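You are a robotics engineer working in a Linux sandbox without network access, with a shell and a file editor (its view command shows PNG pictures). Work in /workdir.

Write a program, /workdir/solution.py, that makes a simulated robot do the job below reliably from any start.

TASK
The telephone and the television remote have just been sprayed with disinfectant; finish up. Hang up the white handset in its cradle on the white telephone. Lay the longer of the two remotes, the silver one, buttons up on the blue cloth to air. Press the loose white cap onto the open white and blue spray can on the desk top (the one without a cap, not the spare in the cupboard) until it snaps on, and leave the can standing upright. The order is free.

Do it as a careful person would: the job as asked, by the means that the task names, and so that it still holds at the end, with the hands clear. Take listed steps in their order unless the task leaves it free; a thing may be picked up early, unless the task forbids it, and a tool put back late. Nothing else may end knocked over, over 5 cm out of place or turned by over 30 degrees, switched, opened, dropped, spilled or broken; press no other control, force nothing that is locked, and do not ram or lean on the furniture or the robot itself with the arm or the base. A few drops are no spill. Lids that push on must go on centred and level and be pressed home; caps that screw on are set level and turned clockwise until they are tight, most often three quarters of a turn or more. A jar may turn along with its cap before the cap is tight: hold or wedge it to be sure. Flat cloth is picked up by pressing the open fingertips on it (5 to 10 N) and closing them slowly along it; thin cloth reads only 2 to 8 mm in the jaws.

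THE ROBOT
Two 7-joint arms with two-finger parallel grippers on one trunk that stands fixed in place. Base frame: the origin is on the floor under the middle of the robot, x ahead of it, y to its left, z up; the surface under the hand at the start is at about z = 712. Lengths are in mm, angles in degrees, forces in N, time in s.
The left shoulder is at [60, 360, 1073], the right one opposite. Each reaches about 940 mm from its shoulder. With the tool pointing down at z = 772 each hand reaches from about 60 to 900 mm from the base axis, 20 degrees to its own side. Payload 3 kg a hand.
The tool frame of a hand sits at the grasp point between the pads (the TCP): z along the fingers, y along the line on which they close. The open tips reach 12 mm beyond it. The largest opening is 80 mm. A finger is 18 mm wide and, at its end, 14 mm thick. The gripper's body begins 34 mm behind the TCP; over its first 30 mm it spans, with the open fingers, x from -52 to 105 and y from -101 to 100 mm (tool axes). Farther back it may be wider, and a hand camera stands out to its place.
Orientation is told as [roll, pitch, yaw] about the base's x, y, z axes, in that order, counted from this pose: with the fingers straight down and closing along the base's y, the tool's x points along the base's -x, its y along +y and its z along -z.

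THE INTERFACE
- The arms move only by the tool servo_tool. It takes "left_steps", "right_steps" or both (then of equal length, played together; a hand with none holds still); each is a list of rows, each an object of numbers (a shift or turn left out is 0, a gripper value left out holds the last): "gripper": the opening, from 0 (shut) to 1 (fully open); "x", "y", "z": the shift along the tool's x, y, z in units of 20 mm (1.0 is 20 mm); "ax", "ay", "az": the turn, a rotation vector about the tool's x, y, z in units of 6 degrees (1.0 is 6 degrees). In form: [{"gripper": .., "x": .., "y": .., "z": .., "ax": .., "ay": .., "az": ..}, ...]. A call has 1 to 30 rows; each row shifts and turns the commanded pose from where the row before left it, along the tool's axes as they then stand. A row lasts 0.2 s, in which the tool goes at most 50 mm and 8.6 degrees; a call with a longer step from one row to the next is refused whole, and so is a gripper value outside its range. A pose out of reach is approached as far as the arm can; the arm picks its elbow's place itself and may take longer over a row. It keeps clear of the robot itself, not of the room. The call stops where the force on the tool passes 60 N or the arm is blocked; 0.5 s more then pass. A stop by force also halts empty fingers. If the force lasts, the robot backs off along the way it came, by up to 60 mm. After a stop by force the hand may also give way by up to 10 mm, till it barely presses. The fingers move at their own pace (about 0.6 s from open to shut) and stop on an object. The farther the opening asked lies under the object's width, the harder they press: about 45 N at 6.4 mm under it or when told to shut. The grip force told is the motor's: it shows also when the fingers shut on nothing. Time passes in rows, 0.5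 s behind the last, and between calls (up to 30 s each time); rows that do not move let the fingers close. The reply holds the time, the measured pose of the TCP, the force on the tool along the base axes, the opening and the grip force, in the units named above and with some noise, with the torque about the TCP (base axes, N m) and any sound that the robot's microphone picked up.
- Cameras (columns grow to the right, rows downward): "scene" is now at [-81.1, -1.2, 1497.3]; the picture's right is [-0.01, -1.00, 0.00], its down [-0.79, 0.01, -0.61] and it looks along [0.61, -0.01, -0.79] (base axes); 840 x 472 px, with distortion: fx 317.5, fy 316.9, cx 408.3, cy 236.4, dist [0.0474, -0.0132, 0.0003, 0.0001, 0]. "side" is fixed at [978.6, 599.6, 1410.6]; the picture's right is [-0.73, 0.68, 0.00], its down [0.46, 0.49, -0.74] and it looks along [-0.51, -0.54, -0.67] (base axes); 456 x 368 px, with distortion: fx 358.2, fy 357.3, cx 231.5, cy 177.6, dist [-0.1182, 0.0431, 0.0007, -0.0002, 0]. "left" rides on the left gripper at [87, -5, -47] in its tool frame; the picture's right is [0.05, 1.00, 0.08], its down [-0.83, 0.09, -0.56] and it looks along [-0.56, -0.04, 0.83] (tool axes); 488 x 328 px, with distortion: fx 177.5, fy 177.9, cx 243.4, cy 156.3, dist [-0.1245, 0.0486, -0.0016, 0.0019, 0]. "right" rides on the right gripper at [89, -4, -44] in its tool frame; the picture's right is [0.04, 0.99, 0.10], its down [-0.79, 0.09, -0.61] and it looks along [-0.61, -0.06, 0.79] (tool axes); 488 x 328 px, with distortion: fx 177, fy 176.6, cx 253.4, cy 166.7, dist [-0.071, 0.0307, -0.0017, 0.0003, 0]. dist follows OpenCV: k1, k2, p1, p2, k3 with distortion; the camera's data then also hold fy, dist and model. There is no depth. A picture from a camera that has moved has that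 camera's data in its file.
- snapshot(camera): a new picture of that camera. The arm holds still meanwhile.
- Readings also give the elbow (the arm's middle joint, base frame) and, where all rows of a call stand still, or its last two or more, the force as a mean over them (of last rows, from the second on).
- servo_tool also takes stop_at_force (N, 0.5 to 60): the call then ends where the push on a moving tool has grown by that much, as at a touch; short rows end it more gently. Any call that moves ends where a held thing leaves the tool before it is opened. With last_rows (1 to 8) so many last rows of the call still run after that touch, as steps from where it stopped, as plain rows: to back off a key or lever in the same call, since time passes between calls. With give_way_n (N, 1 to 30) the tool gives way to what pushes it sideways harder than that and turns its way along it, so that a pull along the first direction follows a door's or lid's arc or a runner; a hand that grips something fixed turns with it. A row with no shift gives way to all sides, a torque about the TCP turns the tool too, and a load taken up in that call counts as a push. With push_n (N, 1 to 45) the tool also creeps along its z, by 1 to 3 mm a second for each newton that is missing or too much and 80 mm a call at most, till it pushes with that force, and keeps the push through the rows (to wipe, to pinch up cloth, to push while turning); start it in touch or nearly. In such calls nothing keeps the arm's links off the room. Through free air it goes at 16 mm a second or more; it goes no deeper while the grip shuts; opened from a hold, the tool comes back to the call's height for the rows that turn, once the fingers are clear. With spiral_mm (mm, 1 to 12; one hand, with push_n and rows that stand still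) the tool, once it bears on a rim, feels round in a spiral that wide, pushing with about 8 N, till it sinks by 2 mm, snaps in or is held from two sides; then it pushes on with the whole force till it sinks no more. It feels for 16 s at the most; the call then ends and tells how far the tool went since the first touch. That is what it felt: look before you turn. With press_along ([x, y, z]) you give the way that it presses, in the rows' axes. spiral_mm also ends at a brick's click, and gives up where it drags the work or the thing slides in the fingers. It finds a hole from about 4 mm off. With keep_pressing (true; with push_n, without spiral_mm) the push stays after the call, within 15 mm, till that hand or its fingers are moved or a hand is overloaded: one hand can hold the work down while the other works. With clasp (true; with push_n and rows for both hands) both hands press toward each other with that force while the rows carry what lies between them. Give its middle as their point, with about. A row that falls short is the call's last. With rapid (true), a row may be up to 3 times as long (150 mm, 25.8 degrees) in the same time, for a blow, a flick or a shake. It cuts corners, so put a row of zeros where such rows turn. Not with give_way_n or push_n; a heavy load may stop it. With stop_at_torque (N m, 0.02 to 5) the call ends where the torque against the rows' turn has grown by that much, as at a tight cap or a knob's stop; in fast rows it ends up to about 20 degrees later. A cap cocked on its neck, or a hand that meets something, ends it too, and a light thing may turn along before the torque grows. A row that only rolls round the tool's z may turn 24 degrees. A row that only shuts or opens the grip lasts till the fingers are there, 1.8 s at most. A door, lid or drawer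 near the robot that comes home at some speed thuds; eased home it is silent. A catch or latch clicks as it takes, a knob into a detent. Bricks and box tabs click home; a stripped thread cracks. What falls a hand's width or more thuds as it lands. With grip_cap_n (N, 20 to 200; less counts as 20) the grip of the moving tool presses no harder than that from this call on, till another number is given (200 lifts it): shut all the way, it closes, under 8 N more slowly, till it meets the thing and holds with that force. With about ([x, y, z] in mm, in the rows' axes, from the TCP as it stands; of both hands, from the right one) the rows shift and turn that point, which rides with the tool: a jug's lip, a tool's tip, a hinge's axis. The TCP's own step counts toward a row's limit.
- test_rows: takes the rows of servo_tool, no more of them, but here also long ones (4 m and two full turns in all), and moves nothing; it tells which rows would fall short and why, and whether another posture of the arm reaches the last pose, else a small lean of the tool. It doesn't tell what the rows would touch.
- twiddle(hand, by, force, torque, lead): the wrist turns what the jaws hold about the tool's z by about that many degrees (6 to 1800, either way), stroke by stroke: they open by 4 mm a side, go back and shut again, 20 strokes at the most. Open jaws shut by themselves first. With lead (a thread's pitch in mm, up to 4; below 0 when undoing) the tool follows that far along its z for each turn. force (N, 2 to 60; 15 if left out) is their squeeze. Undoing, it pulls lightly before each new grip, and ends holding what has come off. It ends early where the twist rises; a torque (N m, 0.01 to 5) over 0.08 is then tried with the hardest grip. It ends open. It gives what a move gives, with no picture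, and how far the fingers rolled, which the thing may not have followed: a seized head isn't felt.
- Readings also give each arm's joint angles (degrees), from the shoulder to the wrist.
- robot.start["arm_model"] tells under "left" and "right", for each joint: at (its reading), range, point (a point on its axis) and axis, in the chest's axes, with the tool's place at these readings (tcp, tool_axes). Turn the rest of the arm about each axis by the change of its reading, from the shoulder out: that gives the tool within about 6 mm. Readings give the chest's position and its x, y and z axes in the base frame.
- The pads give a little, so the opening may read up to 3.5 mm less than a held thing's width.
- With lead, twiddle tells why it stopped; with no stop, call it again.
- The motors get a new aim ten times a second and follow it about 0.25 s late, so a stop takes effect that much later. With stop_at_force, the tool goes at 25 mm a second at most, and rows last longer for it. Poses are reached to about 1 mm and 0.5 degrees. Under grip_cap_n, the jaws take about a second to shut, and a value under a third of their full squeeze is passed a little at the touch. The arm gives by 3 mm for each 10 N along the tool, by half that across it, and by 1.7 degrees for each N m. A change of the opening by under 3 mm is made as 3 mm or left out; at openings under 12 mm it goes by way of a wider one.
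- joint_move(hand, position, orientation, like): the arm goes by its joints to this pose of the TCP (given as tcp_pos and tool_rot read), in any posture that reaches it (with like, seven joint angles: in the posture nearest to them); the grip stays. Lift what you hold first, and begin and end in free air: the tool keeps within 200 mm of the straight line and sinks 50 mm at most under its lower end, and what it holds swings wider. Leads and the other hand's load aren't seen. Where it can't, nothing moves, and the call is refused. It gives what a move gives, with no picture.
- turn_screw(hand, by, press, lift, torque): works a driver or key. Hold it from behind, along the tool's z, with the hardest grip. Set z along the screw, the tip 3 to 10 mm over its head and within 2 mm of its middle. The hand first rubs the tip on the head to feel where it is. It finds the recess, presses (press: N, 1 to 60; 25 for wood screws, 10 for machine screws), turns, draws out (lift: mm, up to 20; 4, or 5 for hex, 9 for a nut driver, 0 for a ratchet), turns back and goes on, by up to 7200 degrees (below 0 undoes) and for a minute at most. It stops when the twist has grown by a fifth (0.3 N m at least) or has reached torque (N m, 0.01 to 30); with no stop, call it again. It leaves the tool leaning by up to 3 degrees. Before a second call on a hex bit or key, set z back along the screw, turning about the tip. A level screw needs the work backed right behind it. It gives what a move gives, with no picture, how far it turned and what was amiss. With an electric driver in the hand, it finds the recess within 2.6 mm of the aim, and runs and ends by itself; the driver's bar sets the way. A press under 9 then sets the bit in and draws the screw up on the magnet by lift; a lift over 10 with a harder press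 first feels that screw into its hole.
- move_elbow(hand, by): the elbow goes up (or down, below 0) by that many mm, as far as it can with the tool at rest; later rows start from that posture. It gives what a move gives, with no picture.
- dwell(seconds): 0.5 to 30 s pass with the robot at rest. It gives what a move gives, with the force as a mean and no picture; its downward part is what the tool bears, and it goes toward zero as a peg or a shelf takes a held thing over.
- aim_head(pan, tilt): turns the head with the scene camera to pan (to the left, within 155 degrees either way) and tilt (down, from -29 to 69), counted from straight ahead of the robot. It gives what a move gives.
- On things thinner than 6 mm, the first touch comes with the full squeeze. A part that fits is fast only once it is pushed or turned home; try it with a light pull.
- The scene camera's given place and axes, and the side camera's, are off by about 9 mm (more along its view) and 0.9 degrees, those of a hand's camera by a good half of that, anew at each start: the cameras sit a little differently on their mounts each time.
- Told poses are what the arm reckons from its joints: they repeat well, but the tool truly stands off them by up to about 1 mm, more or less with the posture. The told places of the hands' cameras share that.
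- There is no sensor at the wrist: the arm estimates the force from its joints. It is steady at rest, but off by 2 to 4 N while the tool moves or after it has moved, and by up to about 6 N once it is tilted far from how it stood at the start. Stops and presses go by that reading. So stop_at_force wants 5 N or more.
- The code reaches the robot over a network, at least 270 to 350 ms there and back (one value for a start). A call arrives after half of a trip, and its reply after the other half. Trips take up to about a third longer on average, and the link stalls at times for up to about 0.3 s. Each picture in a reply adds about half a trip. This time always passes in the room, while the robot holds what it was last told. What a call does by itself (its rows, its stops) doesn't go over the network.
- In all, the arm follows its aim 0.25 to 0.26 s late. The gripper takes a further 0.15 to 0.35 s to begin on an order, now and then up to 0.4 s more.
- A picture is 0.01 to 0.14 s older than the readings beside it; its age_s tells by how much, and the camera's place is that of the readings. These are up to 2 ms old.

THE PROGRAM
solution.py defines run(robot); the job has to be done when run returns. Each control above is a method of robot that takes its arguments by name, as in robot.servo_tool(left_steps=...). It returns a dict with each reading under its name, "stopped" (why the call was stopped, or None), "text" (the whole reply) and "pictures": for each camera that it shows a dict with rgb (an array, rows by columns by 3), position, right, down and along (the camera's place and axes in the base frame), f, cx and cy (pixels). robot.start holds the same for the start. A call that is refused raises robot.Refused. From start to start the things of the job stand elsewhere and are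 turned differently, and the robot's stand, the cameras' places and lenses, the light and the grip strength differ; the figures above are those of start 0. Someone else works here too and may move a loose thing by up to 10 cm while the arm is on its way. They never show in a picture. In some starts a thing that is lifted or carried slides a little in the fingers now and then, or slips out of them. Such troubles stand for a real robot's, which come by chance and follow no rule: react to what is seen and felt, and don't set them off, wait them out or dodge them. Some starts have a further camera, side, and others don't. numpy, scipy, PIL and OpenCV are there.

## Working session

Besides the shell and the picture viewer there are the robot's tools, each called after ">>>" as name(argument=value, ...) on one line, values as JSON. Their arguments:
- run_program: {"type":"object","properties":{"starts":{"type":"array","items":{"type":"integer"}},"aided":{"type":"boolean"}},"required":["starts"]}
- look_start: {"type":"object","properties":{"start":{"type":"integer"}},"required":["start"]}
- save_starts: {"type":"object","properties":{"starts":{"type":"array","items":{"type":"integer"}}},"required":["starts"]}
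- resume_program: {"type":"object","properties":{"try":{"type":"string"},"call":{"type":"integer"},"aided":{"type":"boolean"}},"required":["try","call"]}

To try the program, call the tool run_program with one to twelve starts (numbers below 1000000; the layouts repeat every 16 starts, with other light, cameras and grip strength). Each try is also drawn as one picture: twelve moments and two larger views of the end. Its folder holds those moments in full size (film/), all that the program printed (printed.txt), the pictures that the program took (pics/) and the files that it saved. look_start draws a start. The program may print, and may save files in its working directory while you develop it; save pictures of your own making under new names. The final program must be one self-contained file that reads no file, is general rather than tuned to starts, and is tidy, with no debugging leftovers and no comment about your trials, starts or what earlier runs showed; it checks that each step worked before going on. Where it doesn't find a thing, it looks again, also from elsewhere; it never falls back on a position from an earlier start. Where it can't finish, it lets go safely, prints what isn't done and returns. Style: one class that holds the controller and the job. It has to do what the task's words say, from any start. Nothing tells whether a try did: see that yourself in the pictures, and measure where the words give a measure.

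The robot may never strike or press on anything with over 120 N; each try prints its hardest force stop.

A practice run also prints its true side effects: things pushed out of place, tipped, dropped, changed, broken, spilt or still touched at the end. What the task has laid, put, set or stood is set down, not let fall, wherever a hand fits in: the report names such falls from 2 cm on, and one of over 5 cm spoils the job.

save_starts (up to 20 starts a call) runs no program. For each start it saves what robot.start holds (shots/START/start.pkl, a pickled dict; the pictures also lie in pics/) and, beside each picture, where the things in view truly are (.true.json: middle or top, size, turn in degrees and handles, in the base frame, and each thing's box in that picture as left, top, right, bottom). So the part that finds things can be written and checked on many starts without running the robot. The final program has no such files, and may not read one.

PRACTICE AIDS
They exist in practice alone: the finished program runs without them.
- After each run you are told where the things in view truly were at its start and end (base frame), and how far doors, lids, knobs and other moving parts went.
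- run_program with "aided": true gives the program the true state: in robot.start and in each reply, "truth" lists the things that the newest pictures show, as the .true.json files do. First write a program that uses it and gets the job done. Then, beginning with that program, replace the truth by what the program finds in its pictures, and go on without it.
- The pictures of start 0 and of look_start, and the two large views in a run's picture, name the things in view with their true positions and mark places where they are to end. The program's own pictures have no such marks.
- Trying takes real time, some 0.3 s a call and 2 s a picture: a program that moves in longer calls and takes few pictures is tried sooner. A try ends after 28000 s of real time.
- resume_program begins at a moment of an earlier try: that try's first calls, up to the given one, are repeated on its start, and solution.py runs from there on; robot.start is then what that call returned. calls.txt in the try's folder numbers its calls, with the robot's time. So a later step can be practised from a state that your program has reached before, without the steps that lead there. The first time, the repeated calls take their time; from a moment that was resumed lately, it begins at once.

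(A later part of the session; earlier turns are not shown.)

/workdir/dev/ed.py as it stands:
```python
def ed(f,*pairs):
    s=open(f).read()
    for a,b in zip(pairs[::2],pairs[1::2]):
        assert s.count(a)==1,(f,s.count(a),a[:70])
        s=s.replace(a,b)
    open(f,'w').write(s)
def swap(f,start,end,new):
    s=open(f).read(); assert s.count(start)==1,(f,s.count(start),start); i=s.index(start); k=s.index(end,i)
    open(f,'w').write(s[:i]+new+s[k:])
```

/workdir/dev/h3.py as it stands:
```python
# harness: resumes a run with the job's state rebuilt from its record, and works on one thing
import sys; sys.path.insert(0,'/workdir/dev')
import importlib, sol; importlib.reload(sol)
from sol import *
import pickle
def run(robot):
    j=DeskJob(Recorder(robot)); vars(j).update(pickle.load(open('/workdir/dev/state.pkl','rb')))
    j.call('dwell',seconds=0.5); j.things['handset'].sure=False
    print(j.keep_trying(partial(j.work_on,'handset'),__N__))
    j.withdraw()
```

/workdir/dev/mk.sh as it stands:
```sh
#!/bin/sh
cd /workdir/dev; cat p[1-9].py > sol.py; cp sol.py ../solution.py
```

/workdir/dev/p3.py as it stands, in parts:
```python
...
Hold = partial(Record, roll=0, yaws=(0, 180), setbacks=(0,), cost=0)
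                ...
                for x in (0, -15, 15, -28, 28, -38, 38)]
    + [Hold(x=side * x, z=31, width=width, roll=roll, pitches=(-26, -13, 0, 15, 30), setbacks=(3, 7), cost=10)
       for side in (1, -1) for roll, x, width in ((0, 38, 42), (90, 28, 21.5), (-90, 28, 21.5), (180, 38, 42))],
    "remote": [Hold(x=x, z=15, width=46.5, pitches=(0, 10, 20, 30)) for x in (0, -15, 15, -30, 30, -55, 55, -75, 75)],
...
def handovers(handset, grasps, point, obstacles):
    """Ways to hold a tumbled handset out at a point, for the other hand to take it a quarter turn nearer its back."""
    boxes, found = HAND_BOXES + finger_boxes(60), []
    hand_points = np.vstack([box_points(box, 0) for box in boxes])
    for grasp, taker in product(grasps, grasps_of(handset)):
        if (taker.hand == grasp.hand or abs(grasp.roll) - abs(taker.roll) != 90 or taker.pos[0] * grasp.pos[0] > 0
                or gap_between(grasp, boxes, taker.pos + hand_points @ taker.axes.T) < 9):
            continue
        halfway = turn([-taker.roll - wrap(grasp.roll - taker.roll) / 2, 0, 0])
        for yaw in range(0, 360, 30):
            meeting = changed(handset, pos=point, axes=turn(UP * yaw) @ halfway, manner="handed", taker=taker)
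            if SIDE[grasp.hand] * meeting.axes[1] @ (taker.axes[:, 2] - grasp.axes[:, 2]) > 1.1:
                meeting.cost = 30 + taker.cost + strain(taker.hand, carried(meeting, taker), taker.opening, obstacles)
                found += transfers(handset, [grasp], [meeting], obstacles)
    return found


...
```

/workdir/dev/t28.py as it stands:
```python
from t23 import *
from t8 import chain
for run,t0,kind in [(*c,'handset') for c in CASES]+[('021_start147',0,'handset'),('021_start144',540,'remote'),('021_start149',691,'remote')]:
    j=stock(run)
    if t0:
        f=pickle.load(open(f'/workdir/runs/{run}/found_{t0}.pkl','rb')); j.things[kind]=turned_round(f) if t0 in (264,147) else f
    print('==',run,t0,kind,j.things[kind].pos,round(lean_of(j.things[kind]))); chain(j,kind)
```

>>> run_program(starts=[144], aided=true)

```text
start 144: the program ran to its end; ended at 78 s after 51 calls; force stops 0; side effects: tv remote lies mostly off the cloth; picture: runs/030_start144/film.png
truly, at the start (base frame, mm): telephone handset middle [572.0, 95.0, 733.0], turned -55.0 degrees; telephone cradle top [665.0, 323.0, 744.0], turned -91.0 degrees; television remote middle [349.0, -193.0, 723.0], turned 175.0 degrees; blue screen cloth middle [379.0, 176.0, 715.0], its own corners [[455.0, 250.0, 716.0], [309.0, 252.0, 715.0], [307.0, 107.0, 715.0], [451.0, 105.0, 715.0]], 100% lying open; disinfectant spray can middle [635.0, -61.0, 792.0], turned -64.0 degrees; disinfectant spray button middle [635.0, -61.0, 881.0], slid to -0.0 (shut 0.0, open 2.0); green fogger cap middle [439.0, 17.0, 838.0], turned -122.0 degrees; order sheet middle [575.0, -309.0, 712.0], its own corners [[675.0, -175.0, 712.0], [471.0, -179.0, 712.0], [475.0, -443.0,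 712.0], [680.0, -439.0, 712.0]], 100% lying open; black cleaner cap middle [424.0, -404.0, 869.0], turned 174.0 degrees; telephone redial key middle [615.0, 261.0, 746.0], slid to -0.0 (shut 0.0, open 2.0); television remote last channel button middle [406.0, -198.0, 735.0], slid to -0.0 (shut 0.0, open 1.0); telephone flash key middle [615.0, 231.0, 746.0], slid to -0.0 (shut 0.0, open 2.0); green fogger can middle [439.0, 17.0, 774.0], turned -122.0 degrees; telephone star key middle [642.0, 265.0, 746.0], slid to -0.0 (shut 0.0, open 2.0); coiled handset cord middle [471.0, 164.0, 723.0]; telephone number zero key middle [641.0, 246.0, 746.0], slid to -0.0 (shut 0.0, open 2.0)
truly, at the end (base frame, mm): telephone handset middle [572.0, 95.0, 733.0], turned -55.0 degrees; telephone cradle top [665.0, 323.0, 744.0], turned -91.0 degrees; television remote middle [349.0, -193.0, 723.0], turned 175.0 degrees; blue screen cloth middle [379.0, 176.0, 715.0], its own corners [[455.0, 250.0, 716.0], [309.0, 252.0, 715.0], [307.0, 107.0, 715.0], [451.0, 105.0, 715.0]], 100% lying open; disinfectant spray can middle [635.0, -61.0, 792.0], turned -64.0 degrees; green fogger cap middle [439.0, 17.0, 838.0], turned -122.0 degrees; disinfectant spray button middle [635.0, -61.0, 881.0], slid to -0.0 (shut 0.0, open 2.0); green fogger can middle [439.0, 17.0, 774.0], turned -122.0 degrees; coiled handset cord middle [471.0, 164.0, 723.0]; white spray cap middle [326.0, 40.0, 734.0], turned 179.0 degrees; stereo remote next track button middle [348.0, -47.0, 732.0], slid to -0.0 (shut 0.0, open 1.0); stereo remote middle [367.0, -57.0, 721.0], turned 179.0 degrees; stereo remote back button middle [348.0, -66.0, 732.0], slid to -0.0 (shut 0.0, open 1.0); telephone flash key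 middle [615.0, 231.0, 746.0], slid to -0.0 (shut 0.0, open 2.0); stereo remote stop button middle [329.0, -47.0, 732.0], slid to -0.0 (shut 0.0, open 1.0); telephone hash key middle [641.0, 226.0, 746.0], slid to -0.0 (shut 0.0, open 2.0)
truly, parts that move: disinfectant spray button slides from 0 (shut) to 2 (open) mm: -0 at the start, -0 to -0 on the way, -0 at the end; telephone redial key slides from 0 (shut) to 2 (open) mm: -0 at the start, -0 to -0 on the way, -0 at the end; television remote last channel button slides from 0 (shut) to 1 (open) mm: -0 at the start, -0 to -0 on the way, -0 at the end; telephone flash key slides from 0 (shut) to 2 (open) mm: -0 at the start, -0 to -0 on the way, -0 at the end; telephone star key slides from 0 (shut) to 2 (open) mm: -0 at the start, -0 to -0 on the way, -0 at the end; telephone number zero key slides from 0 (shut) to 2 (open) mm: -0 at the start, -0 to -0 on the way, -0 at the end; television remote number zero button slides from 0 (shut) to 1 (open) mm: -0 at the start, -0 to -0 on the way, -0 at the end; card case lid turns from 0 (shut) to 115 (open) degrees: -0 at the start, -0 to -0 on the way, -0 at the end
(0, 0) [(180, 0, 24, 78), (180, -13, 24, 72), (180, -26, 24, 60), (0, 0, 24, 120), (0, 15, 24, 81), (0, 30, 24, 60)]
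(0, -13) [(180, 0, 24, 69), (180, -13, 24, 57), (180, -26, 24, 48), (0, 0, 24, 120), (0, 15, 24, 75), (0, 30, 24, 45)]
(180, 0) [(180, 0, 24, 120), (180, -13, 24, 120), (180, -26, 24, 123), (0, 0, 24, 120), (0, 15, 24, 120), (0, 30, 24, 123)]
(180, 15) [(180, 0, 24, 81), (180, -13, 24, 78), (180, -26, 24, 75), (0, 0, 24, 120), (0, 15, 24, 78), (0, 30, 24, 72)]
```

```bash
cd /workdir/dev && python - <<'E'
from ed import *
ed('p3.py','''    + [Hold(x=side * x, z=31, width=width, roll=roll, pitches=(-26, -13, 0, 15, 30), setbacks=(3, 7), cost=10)
       for side in (1, -1) for roll, x, width in ((0, 38, 42), (90, 28, 21.5), (-90, 28, 21.5), (180, 38, 42))],''',
'''    + [Hold(x=side * x, z=31, width=width, roll=roll, pitches=(-25, -12, 0, 14, 27), setbacks=(4, 10), cost=10)
       for side in (1, -1) for roll, x, width in ((0, 43, 43), (90, 26, 21.5), (-90, 26, 21.5), (180, 45, 44))],''',
'''hand_points @ taker.axes.T) < 9):''','''hand_points @ taker.axes.T) < 6):''')
E
cd .. && sh dev/mk.sh && cd dev && python t29.py 2>&1 | cut -c1-220;  python t28.py 2>&1 | cut -c1-200 | head -22; sed 's/__N__/2/' h3.py > ../solution.py
```

```text
== 021_start145 [764.5 107.2 730.4] -83.65628243469318 [ 0.  0. -1.]
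Counter({'lean': 232, 'stretch': 14, 'ok': 7, 'twist': 3})
left [44. -0. 26.] 0 [0. 0. 1.] [0, 0, 0, 0, 0, 0] 0
left [42. -0. 27.] 180 [0.5 0.  0.9] [0, 0, 0, 0, 0, 0] 0
left [-46.  -0.  21.] 0 [0.2 0.  1. ] [22, 16, 15, 15, 3, 3] 9
left [-44.  -0.  26.] 0 [0. 0. 1.] [11, 10, 2, 2, 1, 1] 4
left [-43.  -0.  26.] 0 [-0.2  0.   1. ] [0, 0, 0, 0, 0, 0] 0
left [-42.  -0.  27.] 0 [-0.5  0.   0.9] [0, 0, 0, 0, 0, 0] 0
left [-47.  -0.  21.] 180 [0.2 0.  1. ] [8, 8, 6, 6, 5, 5] 4
== 021_start155 [849.5 -68.2 761.5] -117.17900616551228 [-0. -0. -1.]
Counter({'lean': 232, 'stretch': 22, 'twist': 1, 'thing': 1})
== 021_start147 [ 764.7 -153.4  739.6] -14.81998385816588 [-0.3 -1.   0. ]
Counter({'lean': 228, 'stretch': 14, 'ok': 8, 'thing': 6})
right [26.  4. 31.] 0 [ 0. -1. -0.] [0, 0, 0, 0, 0, 0] 0
right [27.  4. 31.] 0 [-0.2 -1.  -0. ] [1, 1, 0, 0, 0, 0] 0
right [27.  4. 31.] 180 [-0.2 -1.  -0. ] [25, 15, 9, 9, 7, 7] 17
right [26.  4. 31.] 180 [ 0. -1. -0.] [10, 9, 8, 5, 2, 1] 7
right [-26.   4.  31.] 0 [ 0. -1. -0.] [10, 9, 8, 5, 2, 1] 6
right [-25.   4.  31.] 0 [-0.2 -1.  -0. ] [0, 0, 0, 0, 0, 0] 0
right [-22.   9.  31.] 0 [-0.5 -0.9 -0. ] [0, 0, 0, 0, 0, 0] 0
right [-26.   4.  31.] 180 [ 0. -1. -0.] [0, 0, 0, 0, 0, 0] 0
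== 021_start144 137 handset [560.   96.3 740.1] 87
left handed cost 73 at [26. -4. 31.] 21 [-114.   -3.   -3.] [-60.  -0. -45.] to [500. 110. 943.] 120 45 None 471 491
right set cost 64 at [-38.   0.  31.] 42 [-36.  22.  50.] [-60.  32.  -0.] to [410. 380. 713.] 120 0 None 407 680
left set cost 11 at [ 0.  0. 31.] 38 [-60.   0.   0.] [-181.    0.    0.] to [664. 324. 746.] -1 0 phone 290 525
== 021_start145 142 handset [764.5 107.2 730.4] 179
left handed cost 87 at [-44.  -0.  26.] 43 [-84.   0.   0.] [-30.   0. -45.] to [500. 110. 917.] -30 135 None 662 394
right handed cost 87 at [30.  9. 30.] 21 [-10.  19.  48.] [160.  19. -48.] to [500. 110. 917.] 180 45 None 462 424
left set cost 36 at [-37.   0.  30.] 41 [-18.  17. -48.] [-176.   25.    0.] to [646. 381. 720.] 4 0 phone 490 419
== 021_start149 141 handset [567.5 203.1 732.2] 3
left set cost 7 at [ 0.  0. 31.] 37 [12.  0.  0.] [5. 0. 0.] to [619. 306. 731.] 5 0 phone 455 485
== 021_start150 145 handset [834.1  89.4 780. ] 0
left set cost 15 at [-31.   0.  34.] 43 [-171.   18.    0.] [-182.   18.    0.] to [907. 280. 815.] -2 0 phone 659 675
== 021_start150 264 handset [868.  187.8 818.3] 1
left set cost 11 at [-16.   0.  34.] 42 [-181.   25.    0.] [-182.   25.    0.] to [907. 280. 815.] -2 0 phone 648 671
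== 021_start155 147 handset [849.5 -68.2 761.5] 179
neither hand has a free way to move the handset
== 021_start147 0 handset [ 764.7 -153.4  739.6] 89
right handed cost 77 at [26.  4. 31.] 22 [165.   0.   1.] [60.  0. 45.] to [500. 110. 947.] -120 45 None 666 579
left set cost 45 at [-38.   0.  31.] 42 [ 36.  22. -50.] [-179.   32.    0.] to [668. 324. 746.] 1 0 phone 309 421
== 021_start144 540 remote [369.7  34.9 713.8] 0
left set cost 77 at [-75.   0.  15.] 46 [36.  0.  0.] [-75.   0.   0.] to [381. 176. 718.] -75 0 cloth 383 269
== 021_start149 691 remote [338.3  -3.3 712.8] 7
```

>>> resume_program(try="025_start144", call=315, aided=true)

```text
start 144: the program ran to its end; ended at 890 s after 127 calls; force stops 0; side effects: handset was dropped, not set down; tv remote lies mostly off the cloth; picture: runs/031_start144/film.png
truly, at the start (base frame, mm): telephone handset middle [572.0, 95.0, 733.0], turned -55.0 degrees; telephone cradle top [665.0, 323.0, 744.0], turned -91.0 degrees; television remote middle [349.0, -193.0, 723.0], turned 175.0 degrees; blue screen cloth middle [379.0, 176.0, 715.0], its own corners [[455.0, 250.0, 716.0], [309.0, 252.0, 715.0], [307.0, 107.0, 715.0], [451.0, 105.0, 715.0]], 100% lying open; disinfectant spray can middle [635.0, -61.0, 792.0], turned -64.0 degrees; disinfectant spray button middle [635.0, -61.0, 881.0], slid to -0.0 (shut 0.0, open 2.0); green fogger cap middle [439.0, 17.0, 838.0], turned -122.0 degrees; order sheet middle [575.0, -309.0, 712.0], its own corners [[675.0, -175.0, 712.0], [471.0, -179.0, 712.0], [475.0, -443.0, 712.0], [680.0, -439.0, 712.0]], 100% lying open; black cleaner cap middle [424.0, -404.0, 869.0], turned 174.0 degrees; telephone redial key middle [615.0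, 261.0, 746.0], slid to -0.0 (shut 0.0, open 2.0); television remote last channel button middle [406.0, -198.0, 735.0], slid to -0.0 (shut 0.0, open 1.0); telephone flash key middle [615.0, 231.0, 746.0], slid to -0.0 (shut 0.0, open 2.0); green fogger can middle [439.0, 17.0, 774.0], turned -122.0 degrees; telephone star key middle [642.0, 265.0, 746.0], slid to -0.0 (shut 0.0, open 2.0); coiled handset cord middle [471.0, 164.0, 723.0]; telephone number zero key middle [641.0, 246.0, 746.0], slid to -0.0 (shut 0.0, open 2.0)
truly, at the end (base frame, mm): telephone handset middle [559.0, 142.0, 733.0], turned -132.0 degrees; telephone cradle top [665.0, 323.0, 744.0], turned -91.0 degrees; television remote middle [349.0, -193.0, 723.0], turned 175.0 degrees; blue screen cloth middle [376.0, 177.0, 716.0], its own corners [[452.0, 255.0, 716.0], [306.0, 252.0, 715.0], [305.0, 105.0, 715.0], [451.0, 108.0, 715.0]], 100% lying open; disinfectant spray can middle [635.0, -61.0, 792.0], turned -64.0 degrees; black cleaner cap middle [424.0, -404.0, 869.0], turned 174.0 degrees; stereo power button middle [489.0, 694.0, 797.0], slid to -0.0 (shut 0.0, open 2.0); stereo source button middle [519.0, 694.0, 797.0], slid to -0.0 (shut 0.0, open 2.0); stereo tuning knob middle [505.0, 748.0, 807.0], turned to 0.0 degrees (shut 0.0, open 270.0); black screen cleaner can middle [424.0, -404.0, 785.0], turned 174.0 degrees; second binder clip lever middle [459.0, -614.0, 733.0], turned to -0.0 degrees (shut 0.0, open 38.0); black dish middle [478.0, -614.0, 733.0], turned 179.0 degrees; binder clip middle [458.0, -609.0, 725.0], turned 5.0 degrees; first binder clip lever middle [497.0, -614.0, 733.0], turned to -0.0 degrees (shut 0.0, open 38.0)
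truly, parts that move: disinfectant spray button slides from 0 (shut) to 2 (open) mm: -0 at the start, -0 to -0 on the way, -0 at the end; telephone redial key slides from 0 (shut) to 2 (open) mm: -0 at the start, -0 to -0 on the way, -0 at the end; television remote last channel button slides from 0 (shut) to 1 (open) mm: -0 at the start, -0 to -0 on the way, -0 at the end; telephone flash key slides from 0 (shut) to 2 (open) mm: -0 at the start, -0 to -0 on the way, -0 at the end; telephone star key slides from 0 (shut) to 2 (open) mm: -0 at the start, -0 to -0 on the way, -0 at the end; telephone number zero key slides from 0 (shut) to 2 (open) mm: -0 at the start, -0 to -0 on the way, -0 at the end; stereo power button slides from 0 (shut) to 2 (open) mm: -0 at the start, -0 to -0 on the way, -0 at the end; stereo source button slides from 0 (shut) to 2 (open) mm: -0 at the start, -0 to -0 on the way, -0 at the end
Trouble: the handset slipped out of the fingers
False
```

```bash
cd /workdir && sed 's/  */ /g; s/), (\[.*//' runs/031_start144/debug.txt | cut -c1-170 | grep -v ^follow
```

```text
find handset [([424.1, 412.8, 741.1], 95, 0.99, 0.74
in place? 683.3 handset [-240.7 89. -4.8] 95.2 set() None
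plan handset - left handed cost 68 at [-27. 4. 31.] 21 [ -1. -12. 5.] [ 9. -8. -46.] to [500. 110. 943.] 0 45 None 255 312
in place? 689.2 handset [-240.7 89. -4.8] 95.2 set() None
take handset 20.5 21.4 30.5 [-0.1 -0.5 0.5]
load 739.4 [-1.3 0.4 0.4] [ 0. -0.4 0.5] 0.67 0.67
handed 749.8 39.9 39.0 [-1.9, -2.0, 2.5]
plan handset - right set cost 49 at [28. 0. 31.] 39 [24. 22. 49.] [-40. 32. 0.] to [563. 141. 713.] -40 0 None 579 663
carry 778.1 297 [-2.0, -1.0, 0.0]
load 778.1 [-15.4 0.4 4.5] [ 0.1 -12.5 0.5] 0.9 0.44
load 790.0 [-0.1 0.4 -0.4] [0. 0.3 0.1] 0.93 0.93
load 793.5 [-0.6 -0.4 -0.1] [-0. -0. -0.1] 0.98 0.98
touch 799.4 handset True [-0.2 0.2 -2.3] [-1.9, -2.1, 2.3]
put 800.9 handset [ 0. 0.4 -2.3] [-3.5, -3.1, 6.7]
in place? 837.8 handset [-102.9 -180.4 -32.8] 0.1 set() None
plan handset - left set cost 6 at [15. 0. 31.] 38 [-41. 0. 0.] [-1. 0. 0.] to [665. 324. 746.] -1 0 phone 488 540
in place? 847.8 handset [-102.9 -180.4 -32.8] 0.1 set() None
take handset 37.4 37.9 30.2 [-0.4 0.2 0.7]
TROUBLE 878.2 the handset slipped out of the fingers
```

```bash
cd /workdir && sh dev/mk.sh && wc -l dev/p*.py solution.py && ls dev runs
```

```text
   395 dev/p1.py
   185 dev/p2.py
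   260 dev/p3.py
   782 dev/p4.py
    15 dev/pm.py
     9 dev/pt.py
  1622 solution.py
  3268 total
dev:
__pycache__
c6.py
calib.py
collect.py
cordset.pkl
crop.py
data.py
ed.py
h1.py
h2.py
h3.py
h4.py
h5.py
jj.py
lib.py
m0.png
m1.png
m2.png
m3.png
mk.sh
mkstate.py
mont.py
p1.bak
p1.py
p2.bak
p2.py
p3.bak
p3.py
p3.v24
p4.bak
p4.py
p4.v24
pm.py
pt.py
replay.py
rp.py
sf2.py
shapefit.py
slips.py
sol.py
sol_v020.py
state.pkl
sum.sh
t1.py
t10.py
t11.py
t12.py
t13.py
t14.py
t15.py
t16.py
t17.py
t18.py
t19.py
t2.py
t20.py
t21.py
t22.py
t23.py
t24.py
t25.py
t26.py
t27.py
t28.py
t29.py
t3.py
t4.py
t5.py
t6.py
t7.py
t8.py
t9.py
tilts.py
tr.py
truth.py
v.png

runs:
002_start0
004_start0
005_start0
006_start0
007_start10
007_start16
007_start26
007_start32
007_start42
007_start48
008_start1
008_start11
008_start12
008_start14
008_start15
008_start2
008_start3
008_start4
008_start5
008_start6
008_start8
008_start9
009_start10
009_start26
010_start0
010_start1
011_start1
012_start1
013_start1
013_start2
013_start3
013_start4
013_start5
013_start6
014_start2
014_start3
014_start4
014_start5
014_start6
015_start12
015_start14
015_start7
015_start8
015_start9
016_start11
016_start13
016_start14
016_start15
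016_start3
016_start8
017_start100
017_start107
018_start100
018_start107
019_start100
019_start107
019_start110
020_start128
020_start129
020_start130
020_start132
020_start133
020_start134
020_start135
020_start137
020_start138
020_start140
021_start144
021_start145
021_start147
021_start149
021_start150
021_start155
024_start144
024_start145
024_start147
025_start144
025_start145
025_start147
026_start144
027_start144
028_start144
029_start144
030_start144
031_start144
```

```bash
cd /workdir && cat dev/p1.py
```

```text
"""Hang up the handset, lay the long remote on the cloth and snap the cap onto the spray can.

The robot surveys the desk with its head and both hand cameras, works out from these pictures how
the cameras truly sit, and finds each thing by fitting its outline. Lengths are in mm, angles in
degrees, forces in N; places are in the base frame unless said otherwise.
"""
from functools import partial
from itertools import product
from types import SimpleNamespace as Record

import cv2
import numpy as np
from scipy.ndimage import binary_opening, gaussian_filter1d, label, maximum_filter
from scipy.optimize import least_squares
from scipy.spatial.distance import cdist
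from scipy.spatial.transform import Rotation

UP = np.array([0.0, 0.0, 1.0])
TOOL_DOWN = np.diag([-1.0, 1.0, -1.0])
SIDE = {"left": 1, "right": -1}
OTHER = {"left": "right", "right": "left"}
FULL_OPENING = 80.0
OFF_PICTURE = -99.0


# ---------------------------------------------------------------- geometry

def unit(vectors):
    return vectors / np.maximum(np.linalg.norm(vectors, axis=-1, keepdims=True), 1e-9)


def wrap(angle, period=360.0):
    return (angle + period / 2) % period - period / 2


def turn(vector):
    """The rotation matrix of a rotation vector."""
    return cv2.Rodrigues(np.radians(np.asarray(vector, float)))[0]


def turn_of(matrix):
    return Rotation.from_matrix(matrix).as_rotvec(degrees=True)


def heading(vector):
    return float(np.degrees(np.arctan2(vector[1], vector[0])))


def changed(record, **fields):
    return Record(**{**vars(record), **fields})


def placed(thing, points):
    """Points of a thing's model, in the base frame."""
    return thing.pos + thing.scale * np.asarray(points, float) @ thing.axes.T


def raised(pose, height):
    return changed(pose, pos=pose.pos + UP * height)


def at_height(pose, z):
    return raised(pose, z - pose.pos[2])


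def relative(frame, pose):
    """A pose as seen from another."""
    return changed(pose, pos=(pose.pos - frame.pos) @ frame.axes, axes=frame.axes.T @ pose.axes)


def carried(frame, pose):
    """A pose given relative to another, in the base frame."""
    return changed(pose, pos=frame.pos + frame.axes @ pose.pos, axes=frame.axes @ pose.axes)


def level_distance(a, b):
    return float(np.linalg.norm(a[:2] - b[:2]))


def lean_of(thing):
    return float(np.degrees(np.arccos(np.clip(thing.axes[2, 2], -1, 1))))


def levelled(thing):
    """A thing set quite upright, if it is nearly so."""
    return changed(thing, axes=turn(UP * heading(thing.axes[:, 0]))) if lean_of(thing) < 4 else thing


def grid(middle, half, step, z):
    """A level grid of points, with x along its rows and y along its columns."""
    xs, ys = (np.arange(middle[i] - half[i], middle[i] + half[i] + 1e-6, step) for i in (0, 1))
    x, y = np.meshgrid(xs, ys, indexing="ij")
    return np.stack([x, y, np.full(x.shape, float(z))], -1)


def spacing_of(plane):
    return plane[1, 0, 0] - plane[0, 0, 0]


# ---------------------------------------------------------------- shapes
# A shape is a list of convex parts. Its origin is under its middle, its x along its length.
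# The sizes are nominal: the scale of the workplace is measured.

def slab(half_x, half_y, corner, levels, at=(0, 0)):
    """A block with round corners; levels are (z, inset)."""
    angles = np.radians(np.add.outer(np.arange(4) * 90, np.linspace(0, 90, 9)).ravel())
    rim = np.c_[np.cos(angles), np.sin(angles)]
    centres = np.repeat([[1, 1], [-1, 1], [-1, -1], [1, -1]], 9, 0) * [half_x - corner, half_y - corner]
    return np.vstack([np.c_[centres + rim * (corner - inset) + at, np.full(36, z)] for z, inset in levels])


def lathe(levels, at=(0, 0)):
    """A round body; levels are (z, radius)."""
    return slab(0, 0, 0, [(z, -radius) for z, radius in levels], at)


def bar(sections):
    """The pieces of a rounded bar; sections are (x, half width, lowest z, highest z)."""
    angles = np.radians(np.arange(0, 360, 15))
    y, z = (np.sign(c) * abs(c) ** 0.7 for c in (np.cos(angles), np.sin(angles)))
    rings = [np.c_[np.full(24, x), y * half, (low + high) / 2 + z * (high - low) / 2]
             for x, half, low, high in sections]
    return [np.vstack(pair) for pair in zip(rings, rings[1:])]


HALF_HANDSET = [(0, 19.6, 21.6, 43), (30, 19.5, 21, 43), (45, 21.7, 20.7, 43), (60, 24.6, 18, 43),
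                (75, 25.9, 14, 42), (86, 23.4, 14.4, 39.5), (92, 19, 17.7, 35.5), (95.3, 11, 22, 27.6)]
CLOTH_SIDE, CLOTH_TOP = 145.0, np.array([0.0, 0.0, 4.5])
CRADLE = np.array([0.6, 44.0, 32.0])
CAP_SEAT = np.array([0.0, 0.0, 139.0])
CORD_SOCKET, CORD_PLUG = np.array([-105.0, -12.0, 0.0]), np.array([-105.0, 0.0, 0.0])
DOME = [lathe([(143, 23.5), (146, 23), (153, 15), (159, 16)]), lathe([(159, 8.5), (176, 7.6)])]
SHAPES = {
    "handset": bar([(-x, *rest) for x, *rest in HALF_HANDSET[:0:-1]] + HALF_HANDSET)
    + [lathe([(0, 21.5), (5, 24), (22, 25.8)], (x, 0)) for x in (-66.6, 66.6)],
    "phone": [slab(102.2, 79, 26, [(5.4, 1), (27.5, 0), (32, 2.3)])]
    + [lathe([(32, 30), (40, 30)], CRADLE[:2] + (x, 0)) for x in (-68, 68)],
    "remote": [slab(101.2, 23, 18, [(2, 3), (8, 0), (18, 0), (22, 1.3)])],
    "cap": [lathe([(0, 27.8), (40, 27.1), (43, 26.4)])],
    "can": [lathe([(0, 31), (93, 31)]), lathe([(134, 30.5), (139, 29)]), *DOME],
    "dome": DOME,
    "green can": [lathe([(0, 31), (147, 31)])],
    "black can": [lathe([(0, 30), (168, 30)])],
    "cloth": [slab(CLOTH_SIDE / 2, CLOTH_SIDE / 2, 2, [(0, 0), (3, 0)])],
}
BOUNDS = {kind: np.array([np.vstack(parts).min(0), np.vstack(parts).max(0)]) for kind, parts in SHAPES.items()}
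ROUND = ("cap", "can", "dome", "green can", "black can")
DARK_BANDS = {"can": [(-1, 14), (92, 125)]}
CAN_FRONT = {"can": [(25, 30), (50, 30), (80, 30), (103, 30), (122, 30), (146, 22), (167, 8)],
             "green can": [(z, 28) for z in (15, 50, 90, 120, 140)] + [(147, -22)],
             "black can": [(z, 22) for z in (12, 40, 70, 100, 130, 160)]}
ATTITUDES = {"cap": [np.eye(3)] + [turn(UP * yaw) @ turn([0, 90, 0]) for yaw in range(0, 180, 20)],
             "handset": [turn([roll, 0, 0]) for roll in (0, 90, -90, 180)],
             "remote": [turn([0, pitch, 0]) for pitch in (0, 8, -8)]}


def centre_of(thing):
    return placed(thing, BOUNDS[thing.kind].mean(0))


def resting(thing, axes, point):
    """A thing turned to these axes, resting on a level top with its centre over this point of it."""
    thing = changed(thing, pos=np.zeros(3), axes=axes)
    lowest = placed(thing, np.vstack(SHAPES[thing.kind]))[:, 2].min()
    return changed(thing, pos=point - [*centre_of(thing)[:2], lowest])


# ---------------------------------------------------------------- pictures

def make_view(camera, picture):
    axes = Rotation.from_matrix(np.column_stack([picture[k] for k in ("right", "down", "along")])).as_matrix()
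    pos = np.array(picture["position"], float)
    rgb = cv2.GaussianBlur(np.asarray(picture["rgb"], np.float32), (0, 0), 0.6)
    return Record(camera=camera, rgb=rgb, grey=rgb.mean(2), told_pos=pos, told_axes=axes, pos=pos, axes=axes,
                  focal=np.array([picture["f"], picture.get("fy", picture["f"])], float),
                  centre=np.array([picture["cx"], picture["cy"]], float),
                  dist=np.array(picture.get("dist", np.zeros(5)), float),
                  clear=np.ones(rgb.shape[:2], np.float32))


def remount(view, offset):
    """Correct a view's pose by a shift and a turn in the camera's own axes."""
    view.pos = view.told_pos + view.told_axes @ offset[:3]
    view.axes = view.told_axes @ turn(offset[3:])


def project(view, points):
    local = (points - view.pos) @ view.axes
    depth = np.maximum(local[..., 2], 1e-3)
    x, y = np.clip(local[..., 0] / depth, -3, 3), np.clip(local[..., 1] / depth, -3, 3)
    k1, k2, p1, p2, k3 = view.dist
    r = x * x + y * y
    gain = 1 + r * (k1 + r * (k2 + r * k3))
    pixels = np.stack([x * gain + 2 * p1 * x * y + p2 * (r + 2 * x * x),
                       y * gain + p1 * (r + 2 * y * y) + 2 * p2 * x * y], -1) * view.focal + view.centre
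    pixels[(depth < 4) | (r > 5) | (1 + 3 * k1 * r + 5 * k2 * r * r < 0.1)] = OFF_PICTURE
    return pixels


def read(image, pixels):
    """An image's values at pixel positions; 0 outside it."""
    where = np.asarray(pixels, np.float32)
    flat = where.ndim == 2
    values = cv2.remap(image, where[None] if flat else where, None, cv2.INTER_LINEAR,
                       borderMode=cv2.BORDER_CONSTANT, borderValue=0)
    return values[0] if flat else values


def blank(view, points):
    """Mark the picture as blocked where the hull of these points lies."""
    pixels = project(view, points)
    pixels = pixels[pixels[:, 0] != OFF_PICTURE]
    if len(pixels) > 2:
        cv2.fillConvexPoly(view.clear, cv2.convexHull(pixels.astype(np.int32)), 0.0)


def match_patches(views, plane, half=9, reach=30):
    """Pairs of sights of one spot: the two views' numbers and the spot in each camera's axes."""
    step = spacing_of(plane)
    maps = []
    for view in views:
        pixels = project(view, plane)
        usable = (read(view.clear, pixels) > 0.99) & (unit(view.pos - plane)[..., 2] > 0.45)
        usable = cv2.erode(usable.astype(np.uint8), np.ones((2 * half + 3,) * 2, np.uint8), borderValue=0)
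        maps.append((read(np.log(view.grey + 20), pixels), usable))
    pairs = []
    for i, (image, usable) in enumerate(maps):
        corners = cv2.goodFeaturesToTrack(image, 150, 0.02, 10, mask=usable, blockSize=9)
        corners = [] if corners is None else corners.reshape(-1, 2).astype(int)
        for (col, row), j in product(corners, range(len(maps))):
            if j == i or not maps[j][1][row, col]:
                continue
            top, left = max(row - half - reach, 0), max(col - half - reach, 0)
            fit = cv2.matchTemplate(maps[j][0][top:row + half + reach + 1, left:col + half + reach + 1],
                                    image[row - half:row + half + 1, col - half:col + half + 1],
                                    cv2.TM_CCOEFF_NORMED)
            _, best, _, (c, r) = cv2.minMaxLoc(fit)
            near = fit[max(r - 1, 0):r + 2, max(c - 1, 0):c + 2].astype(float)
            fit[max(r - 3, 0):r + 4, max(c - 3, 0):c + 4] = 0
            r, c = top + r + half, left + c + half
            if best < 0.85 or near.size < 9 or 1 - fit.max() < 1.8 * (1 - best) or not maps[j][1][r, c]:
                continue
            cross = (near[2, 2] + near[0, 0] - near[0, 2] - near[2, 0]) / 4
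            bend = np.array([[near[:, 1] @ [1, -2, 1], cross], [cross, near[1] @ [1, -2, 1]]])
            if np.linalg.det(bend) > 1e-6:
                shift = np.linalg.solve(bend, [near[0, 1] - near[2, 1], near[1, 0] - near[1, 2]]) * step / 2
                pairs.append([i, j, *((plane[row, col] - views[i].pos) @ views[i].axes),
                              *((plane[r, c] + [*shift, 0] - views[j].pos) @ views[j].axes)])
    return np.array(pairs).reshape(-1, 8)


def solve_mounts(views, pairs):
    """The correction of each camera's mount that makes the paired sight lines meet."""
    first, second = pairs[:, :2].astype(int).T
    focal = np.array([view.focal[0] for view in views])
    noise = 0.25 * np.hypot(pairs[:, 4] / focal[first], pairs[:, 7] / focal[second])
    cameras = sorted({view.camera for view in views})
    likely = np.concatenate([np.array([4, 4, 8, 0.35, 0.35, 0.35]) * (1 if c in SIDE else 1.8) for c in cameras])

    def misses(offsets):
        for view in views:
            remount(view, offsets.reshape(-1, 6)[cameras.index(view.camera)])
        pos, axes = np.array([view.pos for view in views]), np.array([view.axes for view in views])
        a = np.einsum("nij,nj->ni", axes[first], pairs[:, 2:5])
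        b = np.einsum("nij,nj->ni", axes[second], pairs[:, 5:])
        across = unit(np.cross(pos[second] - pos[first], a + b))
        return np.r_[((a - b) * across).sum(1) / noise, offsets / likely]

    offsets = np.zeros(len(likely))
    for tolerance in (8, 3, 1):
        offsets = least_squares(misses, offsets, loss="cauchy", f_scale=tolerance, x_scale=likely).x
    return dict(zip(cameras, offsets.reshape(-1, 6)))


def lowest_level(views, pairs, guess):
    """The lowest height, near the guess, at which many paired sight lines meet."""
    feet, slopes = [], []
    for numbers, sights in ((pairs[:, 0], pairs[:, 2:5]), (pairs[:, 1], pairs[:, 5:])):
        eyes = np.array([views[int(n)].pos for n in numbers])
        rays = np.array([views[int(n)].axes @ sight for n, sight in zip(numbers, sights)])
        slopes.append(rays / rays[:, 2:])
        feet.append(eyes - slopes[-1] * eyes[:, 2:])
    spread = slopes[0] - slopes[1]
    heights = ((feet[1] - feet[0]) * spread).sum(1) / (spread * spread).sum(1)
    level = np.percentile([guess, *heights[abs(heights - guess) < 60]], 8)
    for width in (3, 2, 2, 1.5, 1.5):
        level = np.average(heights, weights=np.exp(-((heights - level) / width) ** 2) + 1e-30)
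    return float(level)


# ---------------------------------------------------------------- outlines

def outline(view, thing, spacing=3.0):
    """Model points on a thing's outline in a view, with their pixels and outward normals."""
    hulls, points, tangents, beyond = [], [], [], []
    for part in SHAPES[thing.kind]:
        local = (placed(thing, part) - view.pos) @ view.axes
        ahead = local[:, 2] > 4
        if ahead.sum() < 3:
            continue
        flat = local[ahead, :2] / local[ahead, 2:] * view.focal[0]
        order = cv2.convexHull(flat.astype(np.float32), returnPoints=False).ravel()
        corners, solid = flat[order], part[ahead][order]
        sides, solid_sides = np.roll(corners, -1, 0) - corners, np.roll(solid, -1, 0) - solid
        normals = unit(sides[:, ::-1] * [1, -1])
        lengths = np.linalg.norm(sides, axis=1)
        run = np.r_[0, np.cumsum(np.minimum(lengths, 300))]
        along = np.interp(np.arange(spacing / 2, run[-1], spacing), run, np.arange(len(run)))
        side, share = along.astype(int), (along % 1)[:, None]
        hulls.append((normals[lengths > 0.01], (normals * corners).sum(1)[lengths > 0.01]))
        points.append(solid[side] + share * solid_sides[side])
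        tangents.append(unit(solid_sides[side]))
        beyond.append(corners[side] + share * sides[side] + 0.3 * normals[side])
    if not hulls:
        return np.zeros((0, 3)), np.zeros((0, 2)), np.zeros((0, 2))
    points, tangents, beyond = np.vstack(points), np.vstack(tangents), np.vstack(beyond)
    keep = ~np.any([(beyond @ normals.T < limits).all(1) for normals, limits in hulls], 0)
    for low, high in DARK_BANDS.get(thing.kind, ()):
        keep &= (points[:, 2] < low) | (points[:, 2] > high)
    pixels = project(view, placed(thing, points[keep]))
    sides = project(view, placed(thing, points[keep] + 0.1 * tangents[keep])) - pixels
    return points[keep], pixels, unit(sides[:, ::-1] * [1, -1])


def find_edges(view, thing, search):
    """Where light turns to dark across the visible outline, within search mm of it."""
    points, pixels, normals = outline(view, thing)
    if not len(points):
        return None
    seen = (read(view.clear, pixels + 2 * normals) > 0.99) & (read(view.clear, pixels - 2 * normals) > 0.99)
    if seen.sum() < 8:
        return None
    points, pixels, normals = points[seen], pixels[seen], normals[seen]
    per_mm = view.focal[0] / np.linalg.norm(placed(thing, points) - view.pos, axis=1)
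    span = np.clip(search * per_mm, 2.0, 40.0)[:, None]
    steps = np.arange(-np.ceil(span.max()) - 3, np.ceil(span.max()) + 3.1, 0.5)
    across = pixels[:, None] + steps[None, :, None] * normals[:, None]
    aside = (normals[:, ::-1] * [1, -1])[:, None]
    profile = np.mean([read(view.grey, across + k * aside) for k in (-1, 0, 1)], 0)
    usable = gaussian_filter1d(np.min([read(view.clear, across + k * aside) for k in (-1, 1)], 0), 1.5) > 0.99
    fall = -2 * gaussian_filter1d(profile, 1.0, order=1)
    contrast = fall / (profile + 10) * usable
    peak = (fall >= np.roll(fall, 1, 1)) & (fall > np.roll(fall, -1, 1)) & (abs(steps) <= span)
    merit = np.where(peak, contrast, 0) * (1 - 0.6 * (steps / span) ** 2)
    row, best = np.arange(len(points)), np.clip(merit.argmax(1), 1, len(steps) - 2)
    before, at, after = (fall[row, best + k] for k in (-1, 0, 1))
    gap = steps[best] + 0.25 * (before - after) / np.minimum(before - 2 * at + after, -1e-6)
    weight = np.clip((contrast[row, best] - 0.03) / 0.12, 0, 1) * peak[row, best]
    return Record(points=points, pixels=pixels, normals=normals, gap=gap * (weight > 0), weight=weight,
                  noise=np.hypot(0.4, 0.35 * per_mm))


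def nudged(thing, move):
    """A thing shifted (3 numbers), turned (3) and grown (1)."""
    return changed(thing, pos=thing.pos + move[:3], axes=turn(move[3:6]) @ thing.axes,
                   scale=thing.scale * (1 + move[6]))


def fit_outline(views, thing, freedoms, searches=(12, 8, 5, 3, 2, 2)):
    """Fit a thing to the edges in the views. Each freedom is a move of a size to be expected.

    The result's support is the share of its visible outline that lies on an edge.
    """
    freedoms = np.asarray(freedoms, float)
    total = np.zeros(len(freedoms))
    for search in searches:
        slopes, gaps, weights, points = [], [], [], []
        trials = [nudged(thing, 0.01 * move) for move in freedoms]
        for view in views:
            edges = find_edges(view, thing, search)
            if edges is None:
                continue
            slope = np.array([((project(view, placed(trial, edges.points)) - edges.pixels) * edges.normals).sum(1)
                              for trial in trials]).T
            slopes.append(100 * slope / edges.noise[:, None])
            gaps.append(edges.gap / edges.noise)
            weights.append(edges.weight * (abs(slope) < 20).all(1))
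            points.append(edges.points)
        if not gaps:
            return changed(thing, support=0.0, seen=0)
        slope, gap, weight = np.vstack(slopes), np.concatenate(gaps), np.concatenate(weights)
        step = np.zeros(len(freedoms))
        for tolerance in np.geomspace(search, max(1.2, search / 4), 5):
            trust = 0.3 * weight / (1 + ((gap - slope @ step) / tolerance) ** 2) ** 2
            step = np.linalg.solve(slope.T @ (slope * trust[:, None]) + np.eye(len(step)),
                                   slope.T @ (trust * gap) - total)
        total += step
        thing = nudged(thing, step @ freedoms)
    on_edge = weight * (abs(gap - slope @ step) < 2)
    support = on_edge.mean()
    if thing.kind not in ROUND:
        lengthwise = np.vstack(points)[:, 0] / BOUNDS[thing.kind][1, 0]
        ends = [np.mean([*on_edge[end], support, support]) for end in (lengthwise > 0.85, lengthwise < -0.85)]
        support = min(support, (support + min(ends) + 0.15) / 2)
    return changed(thing, support=float(support), seen=len(gap))
```

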